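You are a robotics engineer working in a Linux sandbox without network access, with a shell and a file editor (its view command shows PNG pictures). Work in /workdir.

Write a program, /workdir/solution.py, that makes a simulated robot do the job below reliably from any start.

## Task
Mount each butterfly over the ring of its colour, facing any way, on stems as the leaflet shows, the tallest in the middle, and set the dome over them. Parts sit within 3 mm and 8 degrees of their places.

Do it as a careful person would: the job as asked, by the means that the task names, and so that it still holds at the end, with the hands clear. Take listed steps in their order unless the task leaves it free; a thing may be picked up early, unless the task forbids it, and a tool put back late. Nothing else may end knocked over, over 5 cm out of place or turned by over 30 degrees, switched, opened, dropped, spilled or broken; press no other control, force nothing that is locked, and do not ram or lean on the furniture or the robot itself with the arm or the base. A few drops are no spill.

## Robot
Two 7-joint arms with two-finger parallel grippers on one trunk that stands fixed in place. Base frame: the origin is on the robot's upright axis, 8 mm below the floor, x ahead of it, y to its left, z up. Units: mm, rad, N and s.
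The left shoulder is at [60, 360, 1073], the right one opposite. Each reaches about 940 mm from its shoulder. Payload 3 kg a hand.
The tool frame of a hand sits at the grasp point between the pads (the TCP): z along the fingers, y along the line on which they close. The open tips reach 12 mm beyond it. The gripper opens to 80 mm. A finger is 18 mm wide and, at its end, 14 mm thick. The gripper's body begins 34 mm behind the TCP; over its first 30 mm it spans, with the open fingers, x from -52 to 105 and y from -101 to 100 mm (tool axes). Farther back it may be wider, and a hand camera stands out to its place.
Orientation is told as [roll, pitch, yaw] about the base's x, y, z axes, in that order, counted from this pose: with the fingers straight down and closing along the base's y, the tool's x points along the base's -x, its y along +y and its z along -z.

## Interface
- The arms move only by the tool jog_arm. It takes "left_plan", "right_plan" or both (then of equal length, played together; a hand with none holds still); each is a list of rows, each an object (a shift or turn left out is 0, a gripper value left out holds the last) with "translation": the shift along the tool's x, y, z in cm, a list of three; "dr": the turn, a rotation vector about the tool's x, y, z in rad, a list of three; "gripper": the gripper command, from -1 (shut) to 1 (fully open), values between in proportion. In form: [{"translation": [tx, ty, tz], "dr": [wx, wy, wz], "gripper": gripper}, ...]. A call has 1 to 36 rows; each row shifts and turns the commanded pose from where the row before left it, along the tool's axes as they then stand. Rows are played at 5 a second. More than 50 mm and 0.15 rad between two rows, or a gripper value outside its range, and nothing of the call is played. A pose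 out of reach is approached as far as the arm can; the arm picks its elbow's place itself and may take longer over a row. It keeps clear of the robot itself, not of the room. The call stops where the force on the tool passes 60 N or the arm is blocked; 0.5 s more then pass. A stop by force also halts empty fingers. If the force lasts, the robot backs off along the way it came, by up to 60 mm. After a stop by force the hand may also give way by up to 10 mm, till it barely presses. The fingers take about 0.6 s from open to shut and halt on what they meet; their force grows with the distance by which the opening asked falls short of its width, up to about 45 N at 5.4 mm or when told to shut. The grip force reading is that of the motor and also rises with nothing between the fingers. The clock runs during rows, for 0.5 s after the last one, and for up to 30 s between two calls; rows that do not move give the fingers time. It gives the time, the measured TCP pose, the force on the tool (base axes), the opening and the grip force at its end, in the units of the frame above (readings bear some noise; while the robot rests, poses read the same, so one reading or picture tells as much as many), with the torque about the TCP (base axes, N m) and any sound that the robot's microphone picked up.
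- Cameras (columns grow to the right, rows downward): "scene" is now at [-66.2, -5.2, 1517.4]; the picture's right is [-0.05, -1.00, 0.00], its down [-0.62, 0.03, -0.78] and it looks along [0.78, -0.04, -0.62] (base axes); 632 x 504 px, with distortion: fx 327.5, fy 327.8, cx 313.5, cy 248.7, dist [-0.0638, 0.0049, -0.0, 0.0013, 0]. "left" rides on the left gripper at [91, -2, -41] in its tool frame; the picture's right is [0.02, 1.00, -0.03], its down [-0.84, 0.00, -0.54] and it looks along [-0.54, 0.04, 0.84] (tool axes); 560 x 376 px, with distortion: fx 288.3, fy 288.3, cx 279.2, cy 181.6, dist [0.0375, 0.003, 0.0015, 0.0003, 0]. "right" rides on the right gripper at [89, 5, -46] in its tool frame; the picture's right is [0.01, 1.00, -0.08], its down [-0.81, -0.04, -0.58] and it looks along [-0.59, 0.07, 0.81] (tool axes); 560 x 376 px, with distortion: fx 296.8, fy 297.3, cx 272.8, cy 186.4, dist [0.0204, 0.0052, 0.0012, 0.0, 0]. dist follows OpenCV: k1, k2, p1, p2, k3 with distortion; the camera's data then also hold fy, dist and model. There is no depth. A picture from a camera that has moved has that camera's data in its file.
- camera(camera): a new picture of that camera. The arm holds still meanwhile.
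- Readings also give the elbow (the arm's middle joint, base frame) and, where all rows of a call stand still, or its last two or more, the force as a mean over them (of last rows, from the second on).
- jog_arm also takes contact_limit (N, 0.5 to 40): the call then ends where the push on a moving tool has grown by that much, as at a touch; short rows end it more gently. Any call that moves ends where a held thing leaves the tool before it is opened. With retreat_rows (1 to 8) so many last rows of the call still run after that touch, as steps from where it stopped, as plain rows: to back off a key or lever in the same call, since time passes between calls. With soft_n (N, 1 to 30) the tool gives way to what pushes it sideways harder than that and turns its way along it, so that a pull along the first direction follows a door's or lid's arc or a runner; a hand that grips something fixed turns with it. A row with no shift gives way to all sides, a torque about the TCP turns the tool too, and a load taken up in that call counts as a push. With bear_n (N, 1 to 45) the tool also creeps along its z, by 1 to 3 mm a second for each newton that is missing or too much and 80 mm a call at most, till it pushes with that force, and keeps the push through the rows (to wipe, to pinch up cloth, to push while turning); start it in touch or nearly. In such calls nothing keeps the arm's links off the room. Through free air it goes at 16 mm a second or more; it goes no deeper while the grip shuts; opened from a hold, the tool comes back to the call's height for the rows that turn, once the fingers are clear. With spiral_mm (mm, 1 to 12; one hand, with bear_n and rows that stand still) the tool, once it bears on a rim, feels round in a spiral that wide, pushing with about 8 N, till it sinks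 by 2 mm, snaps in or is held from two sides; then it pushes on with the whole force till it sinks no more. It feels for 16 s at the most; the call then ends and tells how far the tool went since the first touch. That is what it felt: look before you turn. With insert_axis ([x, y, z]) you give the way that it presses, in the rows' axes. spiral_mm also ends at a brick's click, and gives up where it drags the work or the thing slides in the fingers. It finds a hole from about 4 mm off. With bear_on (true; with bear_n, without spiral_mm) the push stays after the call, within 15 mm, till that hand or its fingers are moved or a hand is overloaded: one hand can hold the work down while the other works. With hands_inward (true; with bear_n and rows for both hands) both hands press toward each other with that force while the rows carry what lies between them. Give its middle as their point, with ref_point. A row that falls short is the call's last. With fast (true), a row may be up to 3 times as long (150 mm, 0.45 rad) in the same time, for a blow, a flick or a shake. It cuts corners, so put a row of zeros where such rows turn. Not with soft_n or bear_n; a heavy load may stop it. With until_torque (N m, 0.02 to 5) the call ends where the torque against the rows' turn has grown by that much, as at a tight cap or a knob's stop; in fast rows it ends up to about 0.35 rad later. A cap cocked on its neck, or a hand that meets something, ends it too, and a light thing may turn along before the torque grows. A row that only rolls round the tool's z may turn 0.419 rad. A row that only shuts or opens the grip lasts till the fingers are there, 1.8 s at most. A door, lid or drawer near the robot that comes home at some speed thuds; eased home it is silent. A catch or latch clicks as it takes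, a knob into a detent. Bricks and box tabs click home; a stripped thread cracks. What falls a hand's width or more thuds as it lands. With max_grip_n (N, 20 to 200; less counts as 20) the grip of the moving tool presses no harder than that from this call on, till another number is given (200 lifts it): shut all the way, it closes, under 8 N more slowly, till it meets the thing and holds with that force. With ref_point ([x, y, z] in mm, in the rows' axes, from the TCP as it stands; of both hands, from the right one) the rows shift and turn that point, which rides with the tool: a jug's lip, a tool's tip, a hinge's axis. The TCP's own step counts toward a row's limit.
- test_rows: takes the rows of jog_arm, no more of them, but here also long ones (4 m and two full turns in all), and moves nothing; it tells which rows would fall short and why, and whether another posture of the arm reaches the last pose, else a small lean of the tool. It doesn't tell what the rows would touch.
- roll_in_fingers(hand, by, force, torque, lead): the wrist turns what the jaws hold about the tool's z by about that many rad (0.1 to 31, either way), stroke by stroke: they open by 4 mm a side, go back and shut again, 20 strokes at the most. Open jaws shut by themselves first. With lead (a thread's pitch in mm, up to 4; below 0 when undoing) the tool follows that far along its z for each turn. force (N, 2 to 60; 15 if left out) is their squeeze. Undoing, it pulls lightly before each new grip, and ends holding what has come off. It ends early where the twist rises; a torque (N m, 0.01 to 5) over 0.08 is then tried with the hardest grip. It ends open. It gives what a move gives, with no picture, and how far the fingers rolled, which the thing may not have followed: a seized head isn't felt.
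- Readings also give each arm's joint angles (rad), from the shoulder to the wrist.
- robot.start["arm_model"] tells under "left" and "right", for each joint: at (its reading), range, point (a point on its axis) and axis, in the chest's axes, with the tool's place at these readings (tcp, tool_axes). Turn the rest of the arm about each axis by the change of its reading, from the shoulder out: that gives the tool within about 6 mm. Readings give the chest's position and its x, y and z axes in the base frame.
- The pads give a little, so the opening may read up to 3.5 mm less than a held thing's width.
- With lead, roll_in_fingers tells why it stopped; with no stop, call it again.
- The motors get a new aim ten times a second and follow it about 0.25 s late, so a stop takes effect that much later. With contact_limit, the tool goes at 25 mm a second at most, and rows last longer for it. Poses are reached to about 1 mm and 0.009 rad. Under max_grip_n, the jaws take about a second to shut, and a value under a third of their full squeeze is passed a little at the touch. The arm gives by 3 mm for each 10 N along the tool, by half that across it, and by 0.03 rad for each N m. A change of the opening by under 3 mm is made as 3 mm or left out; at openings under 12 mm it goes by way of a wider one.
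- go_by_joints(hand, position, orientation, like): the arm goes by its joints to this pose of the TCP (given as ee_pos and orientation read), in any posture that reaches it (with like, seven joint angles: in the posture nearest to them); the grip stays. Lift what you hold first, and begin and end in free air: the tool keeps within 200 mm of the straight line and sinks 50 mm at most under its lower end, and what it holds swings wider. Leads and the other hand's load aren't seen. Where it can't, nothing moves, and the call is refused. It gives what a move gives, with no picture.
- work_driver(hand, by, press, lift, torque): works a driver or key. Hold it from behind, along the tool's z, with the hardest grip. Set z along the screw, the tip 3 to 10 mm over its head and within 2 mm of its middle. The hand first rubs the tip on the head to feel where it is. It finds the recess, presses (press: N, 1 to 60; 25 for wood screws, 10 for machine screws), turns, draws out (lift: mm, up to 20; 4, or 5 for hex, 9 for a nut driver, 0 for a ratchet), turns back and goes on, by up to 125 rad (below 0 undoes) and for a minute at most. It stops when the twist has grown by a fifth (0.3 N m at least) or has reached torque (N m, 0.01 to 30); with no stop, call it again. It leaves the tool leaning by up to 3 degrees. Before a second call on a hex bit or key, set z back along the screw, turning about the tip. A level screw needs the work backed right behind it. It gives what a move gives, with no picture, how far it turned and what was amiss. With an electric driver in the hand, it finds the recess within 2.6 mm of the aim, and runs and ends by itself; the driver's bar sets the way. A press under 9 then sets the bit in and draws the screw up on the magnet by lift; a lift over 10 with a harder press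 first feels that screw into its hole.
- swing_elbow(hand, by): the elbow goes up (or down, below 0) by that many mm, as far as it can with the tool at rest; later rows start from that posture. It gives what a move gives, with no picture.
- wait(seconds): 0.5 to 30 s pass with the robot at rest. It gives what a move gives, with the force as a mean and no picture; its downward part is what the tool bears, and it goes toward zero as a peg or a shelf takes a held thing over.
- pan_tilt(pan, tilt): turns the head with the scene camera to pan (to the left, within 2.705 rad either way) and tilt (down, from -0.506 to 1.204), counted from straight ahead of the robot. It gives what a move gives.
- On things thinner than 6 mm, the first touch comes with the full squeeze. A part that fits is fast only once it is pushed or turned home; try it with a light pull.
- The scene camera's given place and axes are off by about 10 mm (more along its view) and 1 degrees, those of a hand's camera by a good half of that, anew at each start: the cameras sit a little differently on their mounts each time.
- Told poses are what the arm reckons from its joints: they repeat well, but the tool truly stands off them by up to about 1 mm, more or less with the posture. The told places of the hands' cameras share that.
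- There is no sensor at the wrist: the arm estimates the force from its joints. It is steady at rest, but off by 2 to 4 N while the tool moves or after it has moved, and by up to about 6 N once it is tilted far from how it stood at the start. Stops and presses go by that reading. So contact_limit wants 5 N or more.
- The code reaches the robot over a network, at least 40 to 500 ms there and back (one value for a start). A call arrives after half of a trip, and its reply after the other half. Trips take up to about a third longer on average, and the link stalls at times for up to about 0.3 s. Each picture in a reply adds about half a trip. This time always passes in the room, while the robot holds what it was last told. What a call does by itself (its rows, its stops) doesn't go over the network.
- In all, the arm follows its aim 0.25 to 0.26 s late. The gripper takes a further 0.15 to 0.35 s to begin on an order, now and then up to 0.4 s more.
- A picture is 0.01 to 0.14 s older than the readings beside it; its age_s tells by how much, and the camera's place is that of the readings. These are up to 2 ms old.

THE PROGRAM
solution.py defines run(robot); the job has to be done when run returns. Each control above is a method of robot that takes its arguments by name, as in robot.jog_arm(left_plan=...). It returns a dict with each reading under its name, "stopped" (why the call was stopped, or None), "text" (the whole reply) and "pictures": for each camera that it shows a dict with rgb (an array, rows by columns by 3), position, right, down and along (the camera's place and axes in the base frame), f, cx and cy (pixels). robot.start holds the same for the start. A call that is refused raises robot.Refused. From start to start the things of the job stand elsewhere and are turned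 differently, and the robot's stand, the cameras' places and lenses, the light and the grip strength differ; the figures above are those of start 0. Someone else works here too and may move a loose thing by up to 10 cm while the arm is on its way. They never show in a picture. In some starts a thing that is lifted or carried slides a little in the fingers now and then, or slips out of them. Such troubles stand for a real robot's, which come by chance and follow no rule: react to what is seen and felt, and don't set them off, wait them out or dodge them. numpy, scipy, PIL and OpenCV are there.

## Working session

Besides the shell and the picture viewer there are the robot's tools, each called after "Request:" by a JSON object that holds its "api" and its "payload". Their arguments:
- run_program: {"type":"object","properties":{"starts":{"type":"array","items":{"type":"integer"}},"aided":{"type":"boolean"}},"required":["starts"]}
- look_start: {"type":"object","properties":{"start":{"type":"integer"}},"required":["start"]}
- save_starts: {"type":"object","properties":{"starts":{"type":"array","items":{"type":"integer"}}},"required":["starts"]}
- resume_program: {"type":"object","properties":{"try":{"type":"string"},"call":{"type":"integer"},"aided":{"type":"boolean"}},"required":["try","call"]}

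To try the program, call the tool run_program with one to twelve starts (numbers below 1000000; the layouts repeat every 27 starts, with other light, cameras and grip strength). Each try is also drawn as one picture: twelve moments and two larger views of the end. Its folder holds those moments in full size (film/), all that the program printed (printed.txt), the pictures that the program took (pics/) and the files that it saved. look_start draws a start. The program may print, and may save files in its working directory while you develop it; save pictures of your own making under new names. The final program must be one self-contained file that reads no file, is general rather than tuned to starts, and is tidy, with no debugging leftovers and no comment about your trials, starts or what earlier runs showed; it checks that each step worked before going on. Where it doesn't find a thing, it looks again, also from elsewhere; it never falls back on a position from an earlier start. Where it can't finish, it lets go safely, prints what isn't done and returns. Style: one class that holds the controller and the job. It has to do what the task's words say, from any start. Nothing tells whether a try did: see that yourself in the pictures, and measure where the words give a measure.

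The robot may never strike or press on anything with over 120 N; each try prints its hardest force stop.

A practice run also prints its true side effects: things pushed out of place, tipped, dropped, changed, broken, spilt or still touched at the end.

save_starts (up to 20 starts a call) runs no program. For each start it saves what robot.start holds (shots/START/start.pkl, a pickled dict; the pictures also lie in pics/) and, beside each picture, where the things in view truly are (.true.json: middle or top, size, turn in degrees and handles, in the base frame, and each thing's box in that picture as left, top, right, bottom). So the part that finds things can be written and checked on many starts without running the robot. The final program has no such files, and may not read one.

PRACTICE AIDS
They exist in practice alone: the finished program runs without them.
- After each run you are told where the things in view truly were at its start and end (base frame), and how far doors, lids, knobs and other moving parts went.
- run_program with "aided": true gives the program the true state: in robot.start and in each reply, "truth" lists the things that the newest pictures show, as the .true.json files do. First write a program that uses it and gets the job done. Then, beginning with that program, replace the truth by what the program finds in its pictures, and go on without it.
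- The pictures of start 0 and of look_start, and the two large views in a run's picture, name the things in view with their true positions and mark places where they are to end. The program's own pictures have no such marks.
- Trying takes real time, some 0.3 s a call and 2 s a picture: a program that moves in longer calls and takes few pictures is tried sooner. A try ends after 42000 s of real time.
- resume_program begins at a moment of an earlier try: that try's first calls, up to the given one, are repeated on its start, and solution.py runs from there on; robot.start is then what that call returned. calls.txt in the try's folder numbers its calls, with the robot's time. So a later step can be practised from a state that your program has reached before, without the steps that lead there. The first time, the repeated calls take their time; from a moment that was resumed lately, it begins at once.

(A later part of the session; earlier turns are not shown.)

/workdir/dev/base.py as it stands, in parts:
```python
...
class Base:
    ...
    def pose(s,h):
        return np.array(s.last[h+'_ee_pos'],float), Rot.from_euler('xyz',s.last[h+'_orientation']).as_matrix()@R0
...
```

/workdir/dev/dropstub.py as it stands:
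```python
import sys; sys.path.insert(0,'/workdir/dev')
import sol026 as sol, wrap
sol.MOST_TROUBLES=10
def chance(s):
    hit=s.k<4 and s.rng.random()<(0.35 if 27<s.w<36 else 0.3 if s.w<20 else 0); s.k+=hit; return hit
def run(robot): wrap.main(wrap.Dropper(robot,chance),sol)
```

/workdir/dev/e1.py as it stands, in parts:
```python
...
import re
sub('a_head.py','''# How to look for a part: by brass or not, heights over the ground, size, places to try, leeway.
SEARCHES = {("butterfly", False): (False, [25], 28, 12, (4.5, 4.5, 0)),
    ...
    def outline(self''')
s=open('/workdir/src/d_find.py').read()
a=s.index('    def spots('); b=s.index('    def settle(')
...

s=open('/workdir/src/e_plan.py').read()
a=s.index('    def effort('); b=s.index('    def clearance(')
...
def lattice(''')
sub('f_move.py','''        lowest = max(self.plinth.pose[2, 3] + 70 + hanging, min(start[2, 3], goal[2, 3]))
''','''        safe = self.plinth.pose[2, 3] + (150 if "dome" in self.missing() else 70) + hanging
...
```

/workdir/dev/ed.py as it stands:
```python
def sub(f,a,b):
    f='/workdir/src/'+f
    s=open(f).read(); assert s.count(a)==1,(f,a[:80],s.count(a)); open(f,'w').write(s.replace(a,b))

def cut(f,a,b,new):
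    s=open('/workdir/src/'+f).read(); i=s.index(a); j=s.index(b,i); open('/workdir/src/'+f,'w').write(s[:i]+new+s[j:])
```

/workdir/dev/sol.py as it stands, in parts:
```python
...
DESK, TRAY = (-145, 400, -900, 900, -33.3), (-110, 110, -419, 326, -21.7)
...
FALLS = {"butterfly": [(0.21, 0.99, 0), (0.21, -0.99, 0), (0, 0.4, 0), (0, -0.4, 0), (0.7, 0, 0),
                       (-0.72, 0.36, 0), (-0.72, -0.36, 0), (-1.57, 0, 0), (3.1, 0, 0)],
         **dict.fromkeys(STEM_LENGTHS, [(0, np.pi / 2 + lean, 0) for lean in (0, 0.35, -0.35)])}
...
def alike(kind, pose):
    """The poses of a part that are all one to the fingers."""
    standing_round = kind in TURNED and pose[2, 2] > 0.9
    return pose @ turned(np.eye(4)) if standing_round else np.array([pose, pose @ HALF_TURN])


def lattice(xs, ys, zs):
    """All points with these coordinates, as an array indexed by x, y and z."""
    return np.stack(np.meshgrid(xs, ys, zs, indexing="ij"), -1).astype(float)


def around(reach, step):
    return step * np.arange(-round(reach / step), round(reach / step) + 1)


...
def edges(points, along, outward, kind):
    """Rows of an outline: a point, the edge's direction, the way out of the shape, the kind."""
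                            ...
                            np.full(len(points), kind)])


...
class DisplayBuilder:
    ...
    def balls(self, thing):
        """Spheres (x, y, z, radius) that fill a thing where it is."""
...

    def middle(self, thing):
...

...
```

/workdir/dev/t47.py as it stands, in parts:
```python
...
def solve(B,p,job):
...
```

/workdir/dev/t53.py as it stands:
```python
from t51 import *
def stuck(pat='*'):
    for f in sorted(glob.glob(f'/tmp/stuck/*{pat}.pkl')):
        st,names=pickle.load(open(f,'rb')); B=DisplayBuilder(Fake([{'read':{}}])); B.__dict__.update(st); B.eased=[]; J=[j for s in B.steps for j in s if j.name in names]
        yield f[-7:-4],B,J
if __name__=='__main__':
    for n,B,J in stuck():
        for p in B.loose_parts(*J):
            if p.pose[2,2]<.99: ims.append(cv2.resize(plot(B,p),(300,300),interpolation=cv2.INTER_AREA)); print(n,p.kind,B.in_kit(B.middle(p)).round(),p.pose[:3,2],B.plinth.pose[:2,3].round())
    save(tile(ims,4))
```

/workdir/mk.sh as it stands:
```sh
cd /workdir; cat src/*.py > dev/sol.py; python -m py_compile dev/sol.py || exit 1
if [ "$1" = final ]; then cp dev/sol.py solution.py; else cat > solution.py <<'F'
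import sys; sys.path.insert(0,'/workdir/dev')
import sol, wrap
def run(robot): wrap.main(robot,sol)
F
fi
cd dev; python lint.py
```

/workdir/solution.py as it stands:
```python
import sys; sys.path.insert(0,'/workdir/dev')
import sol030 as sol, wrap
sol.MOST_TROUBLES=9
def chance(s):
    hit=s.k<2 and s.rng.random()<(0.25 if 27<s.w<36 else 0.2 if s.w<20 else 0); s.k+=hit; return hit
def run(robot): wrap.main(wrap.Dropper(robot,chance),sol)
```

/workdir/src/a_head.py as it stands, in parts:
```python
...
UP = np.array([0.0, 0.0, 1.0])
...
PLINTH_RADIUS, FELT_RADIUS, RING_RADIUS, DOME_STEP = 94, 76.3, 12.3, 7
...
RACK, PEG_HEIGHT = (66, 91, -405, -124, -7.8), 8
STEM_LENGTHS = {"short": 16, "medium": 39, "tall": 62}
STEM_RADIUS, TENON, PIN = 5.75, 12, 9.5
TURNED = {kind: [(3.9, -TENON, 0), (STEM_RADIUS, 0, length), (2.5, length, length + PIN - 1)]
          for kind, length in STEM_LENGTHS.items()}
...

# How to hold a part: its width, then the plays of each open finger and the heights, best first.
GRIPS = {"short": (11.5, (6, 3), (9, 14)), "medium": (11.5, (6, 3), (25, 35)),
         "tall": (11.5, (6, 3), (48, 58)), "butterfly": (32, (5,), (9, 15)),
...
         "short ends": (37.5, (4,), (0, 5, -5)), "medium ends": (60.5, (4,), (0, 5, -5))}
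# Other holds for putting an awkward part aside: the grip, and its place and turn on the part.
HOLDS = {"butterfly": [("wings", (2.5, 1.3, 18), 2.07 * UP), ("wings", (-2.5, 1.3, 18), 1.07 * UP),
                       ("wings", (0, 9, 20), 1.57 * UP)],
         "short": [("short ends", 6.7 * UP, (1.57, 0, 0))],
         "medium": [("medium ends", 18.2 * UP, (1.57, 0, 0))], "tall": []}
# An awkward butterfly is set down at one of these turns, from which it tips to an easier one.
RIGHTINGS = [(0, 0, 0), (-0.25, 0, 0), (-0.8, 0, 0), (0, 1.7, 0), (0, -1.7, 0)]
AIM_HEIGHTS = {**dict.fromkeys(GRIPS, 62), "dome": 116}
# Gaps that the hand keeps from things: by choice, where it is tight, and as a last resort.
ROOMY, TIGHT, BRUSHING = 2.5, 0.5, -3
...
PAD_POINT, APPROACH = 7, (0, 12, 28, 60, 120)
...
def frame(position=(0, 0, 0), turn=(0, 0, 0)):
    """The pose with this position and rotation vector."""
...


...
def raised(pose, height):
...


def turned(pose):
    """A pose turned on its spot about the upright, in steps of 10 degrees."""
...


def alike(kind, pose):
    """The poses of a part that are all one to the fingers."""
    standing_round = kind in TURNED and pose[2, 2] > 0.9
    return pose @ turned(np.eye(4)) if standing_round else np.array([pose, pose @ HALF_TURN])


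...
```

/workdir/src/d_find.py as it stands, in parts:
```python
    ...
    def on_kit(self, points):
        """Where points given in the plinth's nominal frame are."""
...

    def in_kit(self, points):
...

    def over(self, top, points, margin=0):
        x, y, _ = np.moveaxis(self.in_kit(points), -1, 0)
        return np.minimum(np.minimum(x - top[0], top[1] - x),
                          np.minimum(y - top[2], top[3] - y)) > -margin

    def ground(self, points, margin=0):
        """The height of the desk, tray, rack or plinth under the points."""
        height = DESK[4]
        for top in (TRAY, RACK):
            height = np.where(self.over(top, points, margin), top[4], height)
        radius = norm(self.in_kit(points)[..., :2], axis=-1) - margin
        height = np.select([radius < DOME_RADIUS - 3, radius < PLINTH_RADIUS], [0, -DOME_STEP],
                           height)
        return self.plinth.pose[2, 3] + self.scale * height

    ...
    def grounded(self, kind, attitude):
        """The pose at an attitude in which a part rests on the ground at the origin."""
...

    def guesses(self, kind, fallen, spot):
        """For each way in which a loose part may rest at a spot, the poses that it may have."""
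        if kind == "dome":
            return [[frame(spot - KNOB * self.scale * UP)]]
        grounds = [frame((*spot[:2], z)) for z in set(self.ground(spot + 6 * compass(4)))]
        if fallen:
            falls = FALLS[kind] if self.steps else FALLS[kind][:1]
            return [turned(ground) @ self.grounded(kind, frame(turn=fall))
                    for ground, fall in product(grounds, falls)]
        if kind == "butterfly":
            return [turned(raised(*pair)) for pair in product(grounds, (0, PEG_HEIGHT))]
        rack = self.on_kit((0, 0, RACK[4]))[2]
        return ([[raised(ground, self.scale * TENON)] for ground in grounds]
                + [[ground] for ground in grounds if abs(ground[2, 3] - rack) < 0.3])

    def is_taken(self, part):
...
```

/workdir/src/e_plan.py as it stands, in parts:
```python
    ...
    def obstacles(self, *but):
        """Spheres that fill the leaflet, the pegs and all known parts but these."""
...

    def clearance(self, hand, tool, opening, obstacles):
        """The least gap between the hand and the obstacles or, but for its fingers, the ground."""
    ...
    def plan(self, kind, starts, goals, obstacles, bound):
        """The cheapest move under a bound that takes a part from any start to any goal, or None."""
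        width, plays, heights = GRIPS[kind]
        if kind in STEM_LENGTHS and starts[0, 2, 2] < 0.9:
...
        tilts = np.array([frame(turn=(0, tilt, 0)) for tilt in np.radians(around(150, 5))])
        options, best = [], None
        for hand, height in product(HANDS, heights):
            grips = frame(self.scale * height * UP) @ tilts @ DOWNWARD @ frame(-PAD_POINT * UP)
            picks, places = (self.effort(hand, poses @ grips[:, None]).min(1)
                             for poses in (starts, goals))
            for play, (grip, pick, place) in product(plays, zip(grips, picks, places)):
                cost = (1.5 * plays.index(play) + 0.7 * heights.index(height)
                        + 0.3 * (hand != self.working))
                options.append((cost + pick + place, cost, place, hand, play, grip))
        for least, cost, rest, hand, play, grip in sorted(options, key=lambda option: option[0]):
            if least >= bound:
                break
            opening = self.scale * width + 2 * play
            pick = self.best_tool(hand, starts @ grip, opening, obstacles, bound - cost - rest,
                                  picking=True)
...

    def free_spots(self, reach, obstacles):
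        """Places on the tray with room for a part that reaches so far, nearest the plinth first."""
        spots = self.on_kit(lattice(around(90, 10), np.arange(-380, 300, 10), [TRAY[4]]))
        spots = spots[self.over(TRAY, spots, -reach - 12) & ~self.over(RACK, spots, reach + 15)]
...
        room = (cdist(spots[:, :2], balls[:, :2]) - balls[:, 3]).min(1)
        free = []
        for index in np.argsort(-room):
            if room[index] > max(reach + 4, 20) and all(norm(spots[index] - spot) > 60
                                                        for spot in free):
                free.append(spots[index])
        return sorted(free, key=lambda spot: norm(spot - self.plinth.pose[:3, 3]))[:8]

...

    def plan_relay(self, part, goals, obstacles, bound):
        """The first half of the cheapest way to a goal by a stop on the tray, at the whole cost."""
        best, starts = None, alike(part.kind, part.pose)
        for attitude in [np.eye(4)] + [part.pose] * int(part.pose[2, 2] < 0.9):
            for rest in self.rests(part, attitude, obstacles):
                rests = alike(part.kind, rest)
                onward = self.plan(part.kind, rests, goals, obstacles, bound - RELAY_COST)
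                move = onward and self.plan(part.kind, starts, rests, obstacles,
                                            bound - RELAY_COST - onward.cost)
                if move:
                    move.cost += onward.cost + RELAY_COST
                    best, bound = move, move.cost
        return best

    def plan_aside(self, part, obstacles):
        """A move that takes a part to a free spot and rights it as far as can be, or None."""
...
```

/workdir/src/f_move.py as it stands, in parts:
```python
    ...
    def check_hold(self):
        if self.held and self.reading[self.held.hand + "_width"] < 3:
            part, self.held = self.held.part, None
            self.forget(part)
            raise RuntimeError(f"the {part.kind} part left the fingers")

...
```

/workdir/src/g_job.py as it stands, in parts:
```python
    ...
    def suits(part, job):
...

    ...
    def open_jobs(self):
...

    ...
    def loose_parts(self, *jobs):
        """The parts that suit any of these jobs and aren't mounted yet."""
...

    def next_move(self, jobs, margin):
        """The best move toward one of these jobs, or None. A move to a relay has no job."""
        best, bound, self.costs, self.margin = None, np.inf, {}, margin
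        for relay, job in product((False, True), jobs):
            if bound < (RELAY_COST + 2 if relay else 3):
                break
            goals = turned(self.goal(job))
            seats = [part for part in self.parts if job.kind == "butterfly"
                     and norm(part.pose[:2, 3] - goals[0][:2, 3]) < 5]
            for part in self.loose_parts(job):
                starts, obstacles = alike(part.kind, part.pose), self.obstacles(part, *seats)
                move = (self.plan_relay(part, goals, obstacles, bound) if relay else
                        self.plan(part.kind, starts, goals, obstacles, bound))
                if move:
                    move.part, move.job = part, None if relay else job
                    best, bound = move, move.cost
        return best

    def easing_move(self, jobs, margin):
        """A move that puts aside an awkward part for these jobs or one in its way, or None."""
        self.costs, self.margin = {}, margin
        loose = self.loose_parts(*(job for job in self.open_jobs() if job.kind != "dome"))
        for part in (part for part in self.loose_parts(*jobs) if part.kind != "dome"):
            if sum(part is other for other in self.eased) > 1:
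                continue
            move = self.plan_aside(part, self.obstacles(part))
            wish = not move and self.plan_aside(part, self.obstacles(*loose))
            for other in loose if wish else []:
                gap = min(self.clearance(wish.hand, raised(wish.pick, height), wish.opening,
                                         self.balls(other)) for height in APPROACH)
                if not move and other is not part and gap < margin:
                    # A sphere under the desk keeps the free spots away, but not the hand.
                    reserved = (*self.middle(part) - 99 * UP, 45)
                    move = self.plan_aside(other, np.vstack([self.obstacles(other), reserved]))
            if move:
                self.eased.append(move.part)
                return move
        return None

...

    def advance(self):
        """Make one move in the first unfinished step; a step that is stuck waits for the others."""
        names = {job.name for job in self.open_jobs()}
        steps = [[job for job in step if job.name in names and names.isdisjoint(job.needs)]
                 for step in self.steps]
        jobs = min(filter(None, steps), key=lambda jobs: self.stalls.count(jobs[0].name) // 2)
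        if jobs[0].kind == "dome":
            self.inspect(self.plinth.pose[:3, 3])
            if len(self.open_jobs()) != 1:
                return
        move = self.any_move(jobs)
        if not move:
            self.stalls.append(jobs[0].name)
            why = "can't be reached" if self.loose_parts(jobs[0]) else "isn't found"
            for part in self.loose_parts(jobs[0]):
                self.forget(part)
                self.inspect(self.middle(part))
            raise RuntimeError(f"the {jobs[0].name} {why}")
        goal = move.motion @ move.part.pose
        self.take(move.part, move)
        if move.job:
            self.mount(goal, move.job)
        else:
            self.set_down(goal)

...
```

View /workdir/pics/a.png

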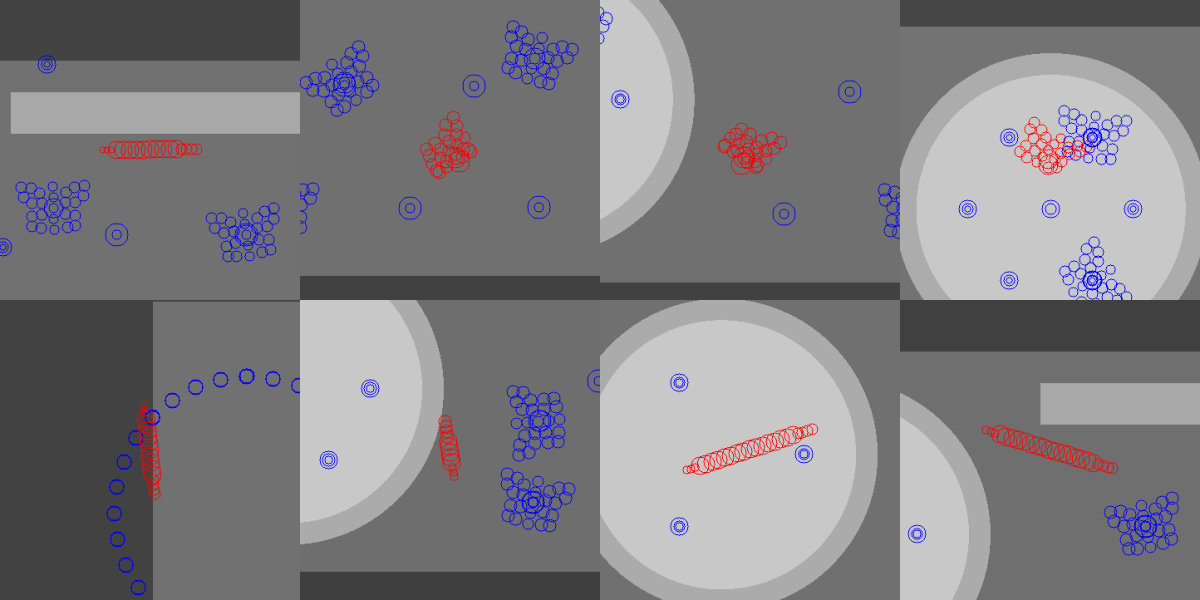

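```bash
cd /workdir/dev && cat > /tmp/e.py <<'E'
from ed import *
cut('a_head.py','# How to hold a part','# An awkward butterfly','''# How to hold a part: its width, then the plays of each open finger and the heights, best first.
GRIPS = {"short": (11.5, (6, 3), (9, 14)), "medium": (11.5, (6, 3), (25, 35)),
         "tall": (11.5, (6, 3), (48, 58)), "butterfly": (32, (5,), (9, 15)),
         "dome": (23.5, (12,), (131,)), "wings": (46, (5,), (0,)), "flank": (32, (3,), (0,)),
         "tenon": (7.8, (3,), (0, -5)), "pin": (5, (3.5,), (0, 4)),
         "short ends": (37.5, (4,), (0, 5, -5)), "medium ends": (60.5, (4,), (0, 5, -5))}
# Other holds for putting an awkward part aside: the grip, and its place and turn on the part.
HOLDS = {"butterfly": [("flank", (5, 0, 15)), ("flank", (-5, 0, 15)), ("flank", (0, 0, 21)),
                       ("wings", (2.5, 1.3, 18), 2.07 * UP), ("wings", (-2.5, 1.3, 18), 1.07 * UP),
                       ("wings", (0, 9, 20), 1.57 * UP)],
         "short": [("short ends", 6.7 * UP, (1.57, 0, 0)), ("tenon", -11 * UP), ("pin", 26 * UP)],
         "medium": [("medium ends", 18 * UP, (1.57, 0, 0)), ("tenon", -11 * UP), ("pin", 49 * UP)],
         "tall": [("tenon", -11 * UP), ("pin", 72 * UP)]}
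''')
sub('a_head.py','kind in TURNED and pose[2, 2] > 0.9\n','kind == "dome" or (kind in STEM_LENGTHS and pose[2, 2] > 0.99)\n')
sub('e_plan.py','''            heights += (4, STEM_LENGTHS[kind] + 2, -1, STEM_LENGTHS[kind] + 5)
''','''            heights += (*range(heights[0] - 5, 0, -7), STEM_LENGTHS[kind] + 2, -1,
                        STEM_LENGTHS[kind] + 5)
''')
sub('e_plan.py','0.7 * heights.index(height)','0.7 * heights.index(height) ** 0.7')
sub('f_move.py','"_width"] < 3:','"_width"] < 2:')
sub('d_find.py','''        rack = self.on_kit((0, 0, RACK[4]))[2]
        return ([[raised(ground, self.scale * TENON)] for ground in grounds]
                + [[ground] for ground in grounds if abs(ground[2, 3] - rack) < 0.3])
''','''        ways = [[raised(ground, self.scale * TENON)] for ground in grounds]
        for ground in grounds:
            if abs(self.in_kit(ground[:3, 3])[2] - RACK[4]) < 0.3:
                cocked = turned(ground) @ frame((-1, 0, TENON / 2), (0, 0.3, 0))
                ways += [[ground], cocked] if self.steps else [[ground]]
        return ways
''')
cut('g_job.py','    def easing_move','    def advance','''    def blockers(self, part):
        """The parts, none with another on it, that keep the hands from a part; loose ones first."""
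        small = [other for other in self.parts if other.kind != "dome"]
        for others in (self.strays(np.inf), small):
            wish = self.plan_aside(part, self.obstacles(*others))
            if wish:
                tools = [raised(wish.pick, height) for height in APPROACH]
                return [other for other in others if other is not part
                        and not any(top.pose[2, 3] > other.pose[2, 3] + 10
                                    and norm((top.pose - other.pose)[:2, 3]) < 5 for top in small)
                        and any(self.clearance(wish.hand, tool, wish.opening, self.balls(other))
                                < self.margin for tool in tools)]
        return []

    def easing_move(self, parts, margin):
        """A move that puts aside one of these awkward parts or a part in its way, or None."""
        self.costs, self.margin = {}, margin
        for part in parts:
            if part.kind == "dome" or sum(part is other for other in self.eased) > 1:
                continue
            move = self.plan_aside(part, self.obstacles(part))
            # A sphere under the desk keeps the free spots away from the part, but not the hand.
            reserved = (*self.middle(part) - 99 * UP, 45)
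            for other in [] if move else self.blockers(part):
                move = move or self.plan_aside(other, np.vstack([self.obstacles(other), reserved]))
            if move:
                self.eased.append(move.part)
                return move
        return None

    def any_move(self, jobs):
        """The most careful move that clears the plinth or else serves these jobs, or None."""
        move = (self.easing_move(self.strays(PLINTH_RADIUS + 12), TIGHT)
                or self.next_move(jobs, ROOMY))
        for margin in (TIGHT, BRUSHING):
            move = (move or self.next_move(jobs, margin)
                    or self.easing_move(self.loose_parts(*jobs), margin))
        return move

''')
sub('g_job.py','''    def next_move(self''','''    def strays(self, radius):
        """The loose stems and butterflies that are within this distance of the plinth's middle."""
        return [part for part in self.loose_parts(*self.open_jobs()) if part.kind != "dome"
                and norm(self.in_kit(self.middle(part))[:2]) < radius]

    def next_move(self''')
E
PYTHONPATH=. python /tmp/e.py; sh ../mk.sh; cat > t54.py <<'E'
from t53 import *
import t47
for pat in sys.argv[1:]:
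  for n,B,J in stuck(pat):
    p=[p for p in B.loose_parts(*J) if p.pose[2,2]<.99][0]; print(n,p.kind,t47.solve(B,p,[j for j in J if B.suits(p,j)][0]),flush=True)
E
(timeout 570 sh -c "python t54.py 181 186 187; python t47.py 146/0 148/3" > /tmp/o0 2>&1 &  timeout 570 sh -c "python t54.py 190 191 193; python t47.py 148/9 154/1" > /tmp/o1 2>&1; wait); cat /tmp/o0 /tmp/o1 | cut -c1-170
```

```text
1578 lines; long: []
181 medium 33s R5~(27,25)et90 R11(25,25)mt90 D4(-25,65)
186 butterfly 31s R5~(24,-30)ft0 D1(-10,-10)
187 butterfly 7s R5~(-25,-25)bNt48 R2~(-10,-10)mNt48 R0~(-15,-15)tNt48 R8~(-10,-10)sNt48 R3~(8,55)wt0 D3(-20,-20)
146/0 m 90 [49, -284, -16] 75s R2~(-5,-5)bNt89 R3~(5,5)bNt89 R8~(24,25)pt90 D4(-25,65)
148/3 s 79 [58, -92, -16] 54s NONE
190 short 17s R2~(0,0)bNt90 R4~(10,10)pt90 R12(-30,60)st0 D3(-15,-15)
191 tall 1s R0~(0,0)mNt90 R5~(40,-50)tt0 D1(-20,-20)
193 tall 12s NONE
148/9 b 58 [-49, -111, -8] 53s R6~(54,0)ft0 D2(-5,-5)
154/1 t 90 [127, -92, -28] 32s NONE
```

```bash
cd /workdir/dev && cat > /tmp/e.py <<'E'
from ed import *
cut('e_plan.py','    def free_spots','    def plan_relay','''    def room(self, points, obstacles):
        """How far points on the tray are, seen from above, from obstacles, walls and edges."""
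        balls = np.vstack([obstacles, (*self.plinth.pose[:3, 3], PLINTH_RADIUS)])
        return np.min([(cdist(points[:, :2], balls[:, :2]) - balls[:, 3]).min(1),
                       self.inset(TRAY, points) - 8, -self.inset(RACK, points) - 11], axis=0)

    def free_spots(self, reach, obstacles):
        """Places on the tray with this much room round them, nearest the plinth first."""
        spots = self.on_kit(lattice(around(90, 10), np.arange(-380, 300, 10), [TRAY[4]]))
        spots, free = spots.reshape(-1, 3), []
        room = self.room(spots, obstacles)
        for index in np.argsort(-room):
            if room[index] > reach and all(norm(spots[index] - spot) > 60 for spot in free):
                free.append(spots[index])
        return sorted(free, key=lambda spot: norm(spot - self.plinth.pose[:3, 3]))[:8]

    def rests(self, part, attitude, obstacles):
        """Poses on free spots of the tray in which a part rests at an attitude, turned any way."""
        if part.kind in STEM_LENGTHS and attitude[2, 2] < 0.99:
            attitude = frame(turn=FALLS[part.kind][0])
        pose = self.grounded(part.kind, attitude)
        spots = self.free_spots(28 if part.kind == "butterfly" else 18, obstacles)
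        twins = len(alike(part.kind, pose)) if pose[2, 2] > 0.99 else 1
        rests = []
        for spot, yaw in product(spots, np.arange(0, 2 * np.pi / twins, 0.35)):
            rest = SimpleNamespace(kind=part.kind, pose=frame(spot, yaw * UP) @ pose)
            balls = self.balls(rest)
            if (self.room(balls[:, :3], obstacles) > balls[:, 3] + 4).all():
                rests.append(rest.pose)
        return rests

''')
cut('d_find.py','    def over(self','    def ground(self','''    def inset(self, top, points):
        """How far the points are within the borders of a level top."""
        x, y, _ = np.moveaxis(self.in_kit(points), -1, 0)
        return np.minimum(np.minimum(x - top[0], top[1] - x), np.minimum(y - top[2], top[3] - y))

    def over(self, top, points, margin=0):
        return self.inset(top, points) > -margin

''')
E
PYTHONPATH=. python /tmp/e.py; sh ../mk.sh; (timeout 570 sh -c "python t54.py 193 181; python t25.py 'range(0,27,2)'" > /tmp/o0 2>&1 &  timeout 570 python t25.py "range(1,27,2)" > /tmp/o1 2>&1; wait); sort -n /tmp/o0 /tmp/o1 | grep -v "\[\] [0-9]*s$"
```

```text
1588 lines; long: []
0 ['yellow'] bR6/-5,-5>[-49, -219, -22] bR7/35,35 6s
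1 [] sR8/-15,-15>[-10, -130, -10] bR9/-15,-15>[11, -141, -22] 20s
2 [] bR7/0,0>[-30, -241, -22] 15s
4 [] bR6/0,0>[-19, -130, -22] 9s
5 [] sR8/-5,-5>[-10, -130, -10] bR9/-5,-5>[-29, -371, -22] 33s
14 ['yellow'] sR6/0,0>[-10, -130, -10] 7s
15 [] sR12/0,0>[-3, -128, -16] sL6/-25,65 32s
23 ['yellow']~ sL13/20,20>[-66, 115, -16] 52s
24 [] bR6/0,0>[11, -141, -22] 9s
181 medium 45s R2~(12,10)et90 R11(-5,-5)mt90 D4(-25,65)
193 tall 56s R2~(0,0)bNt90 R4~(-5,-5)tt90 R12(5,5)tt90 D7(-25,65)
```

```bash
cd /workdir; cp dev/sol.py dev/sol031.py; sed -i 's/sol026/sol031/; s/MOST_TROUBLES=10/MOST_TROUBLES=8/; s/s.k<4/s.k<2/; s/0.35 if/0.25 if/; s/0.3 if/0.2 if/' dev/dropstub.py; cp dev/dropstub.py solution.py
```

```text
(no output)
```

Request:
{"api": "run_program", "payload": {"starts": [194,195,196,197,198,199], "aided": true}}

```text
start 194: the program ran to its end; ended at 949 s after 346 calls; force stops 0; side effects: none; picture: runs/031_start194/film.png
truly, at the start (base frame, mm): tall brass stem middle [823.0, -185.0, 871.0], turned -75.0 degrees; enamel butterfly middle [742.0, -213.0, 847.0], turned -92.0 degrees; medium brass stem middle [771.0, -347.0, 857.0], turned -82.0 degrees; enamel butterfly middle [662.0, -236.0, 847.0], turned -95.0 degrees; short brass stem middle [852.0, -191.0, 846.0], turned 113.0 degrees; enamel butterfly middle [646.0, -313.0, 847.0], turned -98.0 degrees; medium brass stem middle [815.0, -226.0, 859.0], turned -41.0 degrees; enamel butterfly middle [758.0, -136.0, 847.0], turned -89.0 degrees; short brass stem middle [758.0, -402.0, 834.0], turned -50.0 degrees; enamel butterfly middle [678.0, -159.0, 847.0], turned -108.0 degrees; medium brass stem middle [806.0, -268.0, 859.0], turned 123.0 degrees; enamel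 butterfly middle [726.0, -290.0, 847.0], turned -117.0 degrees; short brass stem middle [845.0, -274.0, 834.0], turned -123.0 degrees; enamel butterfly middle [693.0, -82.0, 847.0], turned -110.0 degrees; display dome middle [881.0, 344.0, 899.0], turned 24.0 degrees; butterfly plinth middle [791.0, 50.0, 839.0], turned -102.0 degrees
truly, at the end (base frame, mm): tall brass stem middle [790.0, 50.0, 878.0], turned -66.0 degrees; enamel butterfly middle [742.0, -212.0, 847.0], turned -92.0 degrees; medium brass stem middle [781.0, 1.0, 867.0], turned 146.0 degrees; enamel butterfly middle [662.0, -236.0, 847.0], turned -95.0 degrees; short brass stem middle [744.0, 34.0, 855.0], turned 143.0 degrees; enamel butterfly middle [828.0, 16.0, 877.0], turned 170.0 degrees; medium brass stem middle [753.0, 83.0, 867.0], turned -55.0 degrees; enamel butterfly middle [758.0, -136.0, 847.0], turned -89.0 degrees; short brass stem middle [801.0, 98.0, 855.0], turned -71.0 degrees; enamel butterfly middle [801.0, 98.0, 877.0], turned -99.0 degrees; medium brass stem middle [837.0, 65.0, 867.0], turned 53.0 degrees; enamel butterfly middle [726.0, -290.0, 847.0], turned -117.0 degrees; short brass stem middle [828.0, 17.0, 855.0], turned -139.0 degrees; enamel butterfly middle [730.0, 175.0, 839.0], turned 146.0 degrees; display dome middle [881.0, 344.0, 899.0], turned 24.0 degrees
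truly, parts that move: curling wand switch turns from 0 (shut) to 50 (open) degrees: -0 at the start, -0 to -0 on the way, -0 at the end; roller drawer slides from 0 (shut) to 240 (open) mm: 0 at the start, 0 to 0 on the way, 0 at the end; wide middle drawer slides from 0 (shut) to 240 (open) mm: 0 at the start, 0 to 0 on the way, 0 at the end
Trouble: the medium part left the fingers
Trouble: the medium part left the fingers
Trouble: the short part left the fingers
Trouble: the butterfly part left the fingers
Trouble: the right arm was stopped: stopped in row 4 (right hand): the held thing left the tool; the commanded pose is now the measured one
Trouble: the butterfly part left the fingers
Trouble: the right arm was stopped: stopped in row 4 (right hand): the held thing left the tool; the commanded pose is now the measured one
Trouble: the butterfly part left the fingers
Trouble: the butterfly part isn't where it was seen
Not done: orange butterfly, green butterfly, red butterfly, purple butterfly, blue butterfly, dome
real 1446 calls 344

start 195: the program ran to its end; ended at 1124 s after 464 calls; force stops 0; side effects: none; picture: runs/031_start195/film.png
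truly, at the start (base frame, mm): tall brass stem middle [730.0, -87.0, 864.0], turned -40.0 degrees; enamel butterfly middle [683.0, -133.0, 842.0], turned -84.0 degrees; medium brass stem middle [735.0, 12.0, 853.0], turned 63.0 degrees; enamel butterfly middle [679.0, -209.0, 842.0], turned -108.0 degrees; short brass stem middle [727.0, -263.0, 841.0], turned 66.0 degrees; enamel butterfly middle [605.0, -243.0, 842.0], turned -85.0 degrees; medium brass stem middle [737.0, -125.0, 853.0], turned 7.0 degrees; enamel butterfly middle [610.0, -167.0, 842.0], turned -87.0 degrees; short brass stem middle [798.0, -204.0, 830.0], turned -22.0 degrees; enamel butterfly middle [688.0, -58.0, 842.0], turned -82.0 degrees; medium brass stem middle [730.0, -157.0, 853.0], turned 22.0 degrees; enamel butterfly middle [619.0, -15.0, 842.0], turned -103.0 degrees; short brass stem middle [773.0, -337.0, 830.0], turned -167.0 degrees; enamel butterfly middle [614.0, -91.0, 842.0], turned -99.0 degrees; display dome middle [741.0, 396.0, 893.0], turned -166.0 degrees; butterfly plinth middle [694.0, 124.0, 834.0], turned -94.0 degrees
truly, at the end (base frame, mm): tall brass stem middle [694.0, 124.0, 873.0], turned -18.0 degrees; enamel butterfly middle [695.0, 124.0, 916.0], turned -110.0 degrees; medium brass stem middle [738.0, 145.0, 862.0], turned 74.0 degrees; enamel butterfly middle [692.0, 77.0, 894.0], turned -100.0 degrees; enamel butterfly middle [735.0, 97.0, 872.0], turned -30.0 degrees; medium brass stem middle [691.0, 76.0, 862.0], turned -24.0 degrees; enamel butterfly middle [738.0, 145.0, 894.0], turned 10.0 degrees; short brass stem middle [698.0, 171.0, 851.0], turned 29.0 degrees; enamel butterfly middle [698.0, 172.0, 872.0], turned -90.0 degrees; enamel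 butterfly middle [654.0, 150.0, 894.0], turned -150.0 degrees; enamel butterfly middle [652.0, 103.0, 872.0], turned -159.0 degrees; display dome middle [693.0, 124.0, 906.0], turned 173.0 degrees
truly, parts that move: curling wand switch turns from 0 (shut) to 50 (open) degrees: -0 at the start, -0 to -0 on the way, -0 at the end; roller drawer slides from 0 (shut) to 240 (open) mm: 0 at the start, 0 to 0 on the way, 0 at the end; wide middle drawer slides from 0 (shut) to 240 (open) mm: 43.5 at the start, 43.5 to 43.5 on the way, 43.5 at the end; clip drawer slides from 0 (shut) to 240 (open) mm: 0 at the start, 0 to 0 on the way, 0 at the end
Trouble: the butterfly part left the fingers
Trouble: the butterfly part left the fingers
Trouble: the orange butterfly doesn't go home
The display is complete.
real 1653 calls 462

start 196: the program ran to its end; ended at 796 s after 358 calls; force stops 0; side effects: none; picture: runs/031_start196/film.png
truly, at the start (base frame, mm): tall brass stem middle [788.0, 139.0, 865.0], turned -128.0 degrees; enamel butterfly middle [647.0, 200.0, 844.0], turned -82.0 degrees; medium brass stem middle [788.0, 328.0, 854.0], turned -164.0 degrees; enamel butterfly middle [709.0, 252.0, 844.0], turned -64.0 degrees; short brass stem middle [852.0, 13.0, 832.0], turned 35.0 degrees; enamel butterfly middle [631.0, 274.0, 844.0], turned -85.0 degrees; medium brass stem middle [796.0, 195.0, 856.0], turned 138.0 degrees; enamel butterfly middle [726.0, 178.0, 844.0], turned -67.0 degrees; short brass stem middle [822.0, 75.0, 845.0], turned 162.0 degrees; enamel butterfly middle [664.0, 125.0, 844.0], turned -71.0 degrees; medium brass stem middle [762.0, 224.0, 854.0], turned -161.0 degrees; enamel butterfly middle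 [681.0, 51.0, 844.0], turned -74.0 degrees; short brass stem middle [546.0, 414.0, 832.0], turned 172.0 degrees; enamel butterfly middle [742.0, 103.0, 844.0], turned -91.0 degrees; display dome middle [595.0, 705.0, 895.0], turned 135.0 degrees; butterfly plinth middle [665.0, 430.0, 836.0], turned -77.0 degrees
truly, at the end (base frame, mm): tall brass stem middle [666.0, 430.0, 875.0], turned 76.0 degrees; enamel butterfly middle [665.0, 430.0, 918.0], turned -40.0 degrees; medium brass stem middle [676.0, 383.0, 864.0], turned -166.0 degrees; enamel butterfly middle [675.0, 383.0, 896.0], turned -20.0 degrees; enamel butterfly middle [712.0, 415.0, 874.0], turned -20.0 degrees; medium brass stem middle [620.0, 444.0, 864.0], turned 108.0 degrees; enamel butterfly middle [701.0, 463.0, 896.0], turned 130.0 degrees; short brass stem middle [655.0, 478.0, 852.0], turned 112.0 degrees; enamel butterfly middle [655.0, 478.0, 874.0], turned 100.0 degrees; medium brass stem middle [701.0, 463.0, 864.0], turned -140.0 degrees; enamel butterfly middle [620.0, 444.0, 896.0], turned -10.0 degrees; enamel butterfly middle [630.0, 397.0, 874.0], turned 41.0 degrees; display dome middle [664.0, 431.0, 908.0], turned 112.0 degrees
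truly, parts that move: curling wand switch turns from 0 (shut) to 50 (open) degrees: -0 at the start, -0 to -0 on the way, -0 at the end; roller drawer slides from 0 (shut) to 240 (open) mm: 0 at the start, 0 to 0 on the way, 0 at the end; wide middle drawer slides from 0 (shut) to 240 (open) mm: 0 at the start, 0 to 0 on the way, 0 at the end; hair dryer switch turns from 0 (shut) to 50 (open) degrees: -0 at the start, -0 to -0 on the way, -0 at the end
Trouble: the tall part left the fingers
Trouble: the tall part left the fingers
Trouble: the short part left the fingers
Trouble: the short stem of the orange ring isn't plainly seen in its place
Trouble: the butterfly part left the fingers
The display is complete.
real 1184 calls 356

start 197: the program ran to its end; ended at 941 s after 376 calls; force stops 0; side effects: none; picture: runs/031_start197/film.png
truly, at the start (base frame, mm): tall brass stem middle [738.0, -159.0, 869.0], turned -93.0 degrees; enamel butterfly middle [663.0, -156.0, 844.0], turned -83.0 degrees; medium brass stem middle [709.0, -279.0, 855.0], turned -82.0 degrees; enamel butterfly middle [589.0, -112.0, 844.0], turned -98.0 degrees; short brass stem middle [532.0, -209.0, 832.0], turned 96.0 degrees; enamel butterfly middle [594.0, -31.0, 844.0], turned -101.0 degrees; medium brass stem middle [741.0, -116.0, 857.0], turned -93.0 degrees; enamel butterfly middle [667.0, -76.0, 844.0], turned -80.0 degrees; short brass stem middle [547.0, -172.0, 843.0], turned -176.0 degrees; enamel butterfly middle [658.0, -236.0, 844.0], turned -108.0 degrees; medium brass stem middle [736.0, -202.0, 857.0], turned -93.0 degrees; enamel butterfly middle [581.0, -272.0, 844.0], turned -90.0 degrees; short brass stem middle [687.0,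 -299.0, 843.0], turned -158.0 degrees; enamel butterfly middle [585.0, -192.0, 844.0], turned -86.0 degrees; display dome middle [648.0, 406.0, 898.0], turned -83.0 degrees; butterfly plinth middle [673.0, 117.0, 836.0], turned -93.0 degrees
truly, at the end (base frame, mm): tall brass stem middle [674.0, 118.0, 877.0], turned -73.0 degrees; enamel butterfly middle [673.0, 117.0, 923.0], turned -20.0 degrees; medium brass stem middle [671.0, 66.0, 865.0], turned -62.0 degrees; enamel butterfly middle [671.0, 66.0, 899.0], turned 31.0 degrees; enamel butterfly middle [716.0, 89.0, 876.0], turned -30.0 degrees; medium brass stem middle [631.0, 146.0, 865.0], turned -113.0 degrees; enamel butterfly middle [720.0, 140.0, 899.0], turned 10.0 degrees; enamel butterfly middle [676.0, 167.0, 876.0], turned -130.0 degrees; medium brass stem middle [720.0, 140.0, 865.0], turned -93.0 degrees; enamel butterfly middle [631.0, 145.0, 899.0], turned -160.0 degrees; enamel butterfly middle [628.0, 94.0, 876.0], turned 0.0 degrees; display dome middle [673.0, 116.0, 912.0], turned -103.0 degrees
truly, parts that move: curling wand switch turns from 0 (shut) to 50 (open) degrees: -0 at the start, -0 to -0 on the way, -0 at the end; roller drawer slides from 0 (shut) to 240 (open) mm: 0 at the start, 0 to 0 on the way, 0 at the end; wide middle drawer slides from 0 (shut) to 240 (open) mm: 0 at the start, 0 to 0 on the way, 0 at the end
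Trouble: the butterfly part left the fingers
Trouble: the butterfly part isn't where it was seen
Trouble: the butterfly part isn't where it was seen
The display is complete.
real 1612 calls 375

start 198: the program ran to its end; ended at 1506 s after 519 calls; force stops 0; side effects: none; picture: runs/031_start198/film.png
truly, at the start (base frame, mm): tall brass stem middle [752.0, -147.0, 882.0], turned -32.0 degrees; enamel butterfly middle [612.0, -192.0, 859.0], turned -92.0 degrees; medium brass stem middle [728.0, -321.0, 870.0], turned 46.0 degrees; enamel butterfly middle [693.0, -163.0, 859.0], turned -89.0 degrees; short brass stem middle [580.0, -84.0, 846.0], turned -85.0 degrees; enamel butterfly middle [681.0, -244.0, 859.0], turned -113.0 degrees; medium brass stem middle [769.0, -174.0, 872.0], turned 45.0 degrees; enamel butterfly middle [600.0, -272.0, 859.0], turned -92.0 degrees; short brass stem middle [800.0, -264.0, 846.0], turned -79.0 degrees; enamel butterfly middle [705.0, -83.0, 859.0], turned -87.0 degrees; medium brass stem middle [752.0, -11.0, 870.0], turned 37.0 degrees; enamel butterfly middle [624.0, -111.0, 859.0], turned -105.0 degrees; short brass stem middle [737.0, -212.0, 858.0], turned 8.0 degrees; enamel butterfly middle [636.0, -31.0, 859.0], turned -112.0 degrees; display dome middle [769.0, 396.0, 913.0], turned -145.0 degrees; rose face cloth middle [636.0, -551.0, 829.0], its own corners [[725.0, -702.0, 830.0], [786.0, -471.0, 830.0], [553.0, -407.0, 830.0], [492.0, -638.0, 830.0]], 100% lying open
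truly, at the end (base frame, mm): tall brass stem middle [730.0, 109.0, 891.0], turned 101.0 degrees; enamel butterfly middle [612.0, -192.0, 859.0], turned -92.0 degrees; medium brass stem middle [722.0, 59.0, 880.0], turned 77.0 degrees; enamel butterfly middle [661.0, -133.0, 851.0], turned 180.0 degrees; short brass stem middle [770.0, 77.0, 868.0], turned -84.0 degrees; enamel butterfly middle [770.0, 78.0, 890.0], turned -110.0 degrees; medium brass stem middle [689.0, 142.0, 880.0], turned -5.0 degrees; enamel butterfly middle [732.0, 254.0, 851.0], turned 40.0 degrees; short brass stem middle [682.0, 90.0, 868.0], turned -109.0 degrees; enamel butterfly middle [705.0, -83.0, 859.0], turned -87.0 degrees; medium brass stem middle [778.0, 128.0, 880.0], turned 47.0 degrees; enamel butterfly middle [801.0, 236.0, 849.0], turned 93.0 degrees; short brass stem middle [672.0, 213.0, 844.0], turned 131.0 degrees; enamel butterfly middle [613.0, -8.0, 849.0], turned 47.0 degrees; display dome middle [769.0, 396.0, 913.0], turned -145.0 degrees
truly, parts that move: curling wand switch turns from 0 (shut) to 50 (open) degrees: -0 at the start, -0 to -0 on the way, -0 at the end; roller drawer slides from 0 (shut) to 240 (open) mm: 42.4 at the start, 42.4 to 42.4 on the way, 42.4 at the end; wide middle drawer slides from 0 (shut) to 240 (open) mm: 0 at the start, 0 to 0 on the way, 0 at the end
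Trouble: the medium part left the fingers
Trouble: the short part left the fingers
Trouble: the short stem of the white ring can't be reached
Trouble: the short stem of the white ring can't be reached
Trouble: the purple butterfly isn't plainly seen in its place
Trouble: the butterfly part left the fingers
Trouble: the tall part left the fingers
Trouble: the left arm was stopped: stopped in row 4 (left hand): the held thing left the tool; the commanded pose is now the measured one
Trouble: the butterfly part left the fingers
Not done: short stem of the white ring, white butterfly, orange butterfly, green butterfly, red butterfly, purple butterfly, blue butterfly, dome
real 2412 calls 517

start 199: the program ran to its end; ended at 804 s after 285 calls; force stops 0; side effects: dome stem2 on the floor; picture: runs/031_start199/film.png
truly, at the start (base frame, mm): tall brass stem middle [771.0, 295.0, 877.0], turned -101.0 degrees; enamel butterfly middle [777.0, 70.0, 854.0], turned -91.0 degrees; medium brass stem middle [862.0, 41.0, 867.0], turned 60.0 degrees; enamel butterfly middle [674.0, 171.0, 854.0], turned -82.0 degrees; short brass stem middle [627.0, 156.0, 842.0], turned -120.0 degrees; enamel butterfly middle [712.0, 13.0, 854.0], turned -92.0 degrees; medium brass stem middle [832.0, 168.0, 867.0], turned -40.0 degrees; enamel butterfly middle [758.0, 149.0, 854.0], turned -67.0 degrees; short brass stem middle [798.0, 217.0, 854.0], turned -74.0 degrees; enamel butterfly middle [693.0, 92.0, 854.0], turned -71.0 degrees; medium brass stem middle [842.0, 125.0, 867.0], turned -46.0 degrees; enamel butterfly middle [655.0, 250.0, 854.0], turned -86.0 degrees; short brass stem middle [802.0, 176.0, 854.0], turned -67.0 degrees; enamel butterfly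 middle [739.0, 227.0, 854.0], turned -58.0 degrees; display dome middle [681.0, 740.0, 905.0], turned -15.0 degrees; butterfly plinth middle [689.0, 415.0, 846.0], turned -77.0 degrees
truly, at the end (base frame, mm): tall brass stem middle [688.0, 416.0, 887.0], turned -106.0 degrees; enamel butterfly middle [777.0, 70.0, 854.0], turned -91.0 degrees; medium brass stem middle [701.0, 366.0, 875.0], turned 130.0 degrees; enamel butterfly middle [674.0, 171.0, 854.0], turned -82.0 degrees; short brass stem middle [402.0, 262.0, 8.0], turned -115.0 degrees; enamel butterfly middle [712.0, 13.0, 854.0], turned -92.0 degrees; medium brass stem middle [640.0, 430.0, 875.0], turned 54.0 degrees; enamel butterfly middle [758.0, 149.0, 854.0], turned -67.0 degrees; short brass stem middle [738.0, 401.0, 863.0], turned -34.0 degrees; enamel butterfly middle [693.0, 92.0, 854.0], turned -71.0 degrees; medium brass stem middle [726.0, 450.0, 875.0], turned -17.0 degrees; enamel butterfly middle [655.0, 250.0, 854.0], turned -86.0 degrees; short brass stem middle [677.0, 464.0, 863.0], turned -127.0 degrees; enamel butterfly middle [744.0, 207.0, 846.0], turned -42.0 degrees
truly, parts that move: curling wand switch turns from 0 (shut) to 50 (open) degrees: -0 at the start, -0 to -0 on the way, -0 at the end; wide middle drawer slides from 0 (shut) to 240 (open) mm: 0 at the start, 0 to 0 on the way, 0 at the end; roller drawer slides from 0 (shut) to 240 (open) mm: 0 at the start, 0 to 0 on the way, 0 at the end
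Trouble: the medium part left the fingers
Trouble: the short part left the fingers
Trouble: the fingers can't get down to the short part
Trouble: the fingers can't get down to the short part
Trouble: the fingers didn't close on the short part
Trouble: the short part isn't where it was seen
Trouble: the fingers can't get down to the short part
Trouble: the short part isn't where it was seen
Trouble: the fingers can't get down to the short part
Not done: short stem of the orange ring, yellow butterfly, white butterfly, orange butterfly, green butterfly, red butterfly, purple butterfly, blue butterfly, dome
real 1444 calls 283
```

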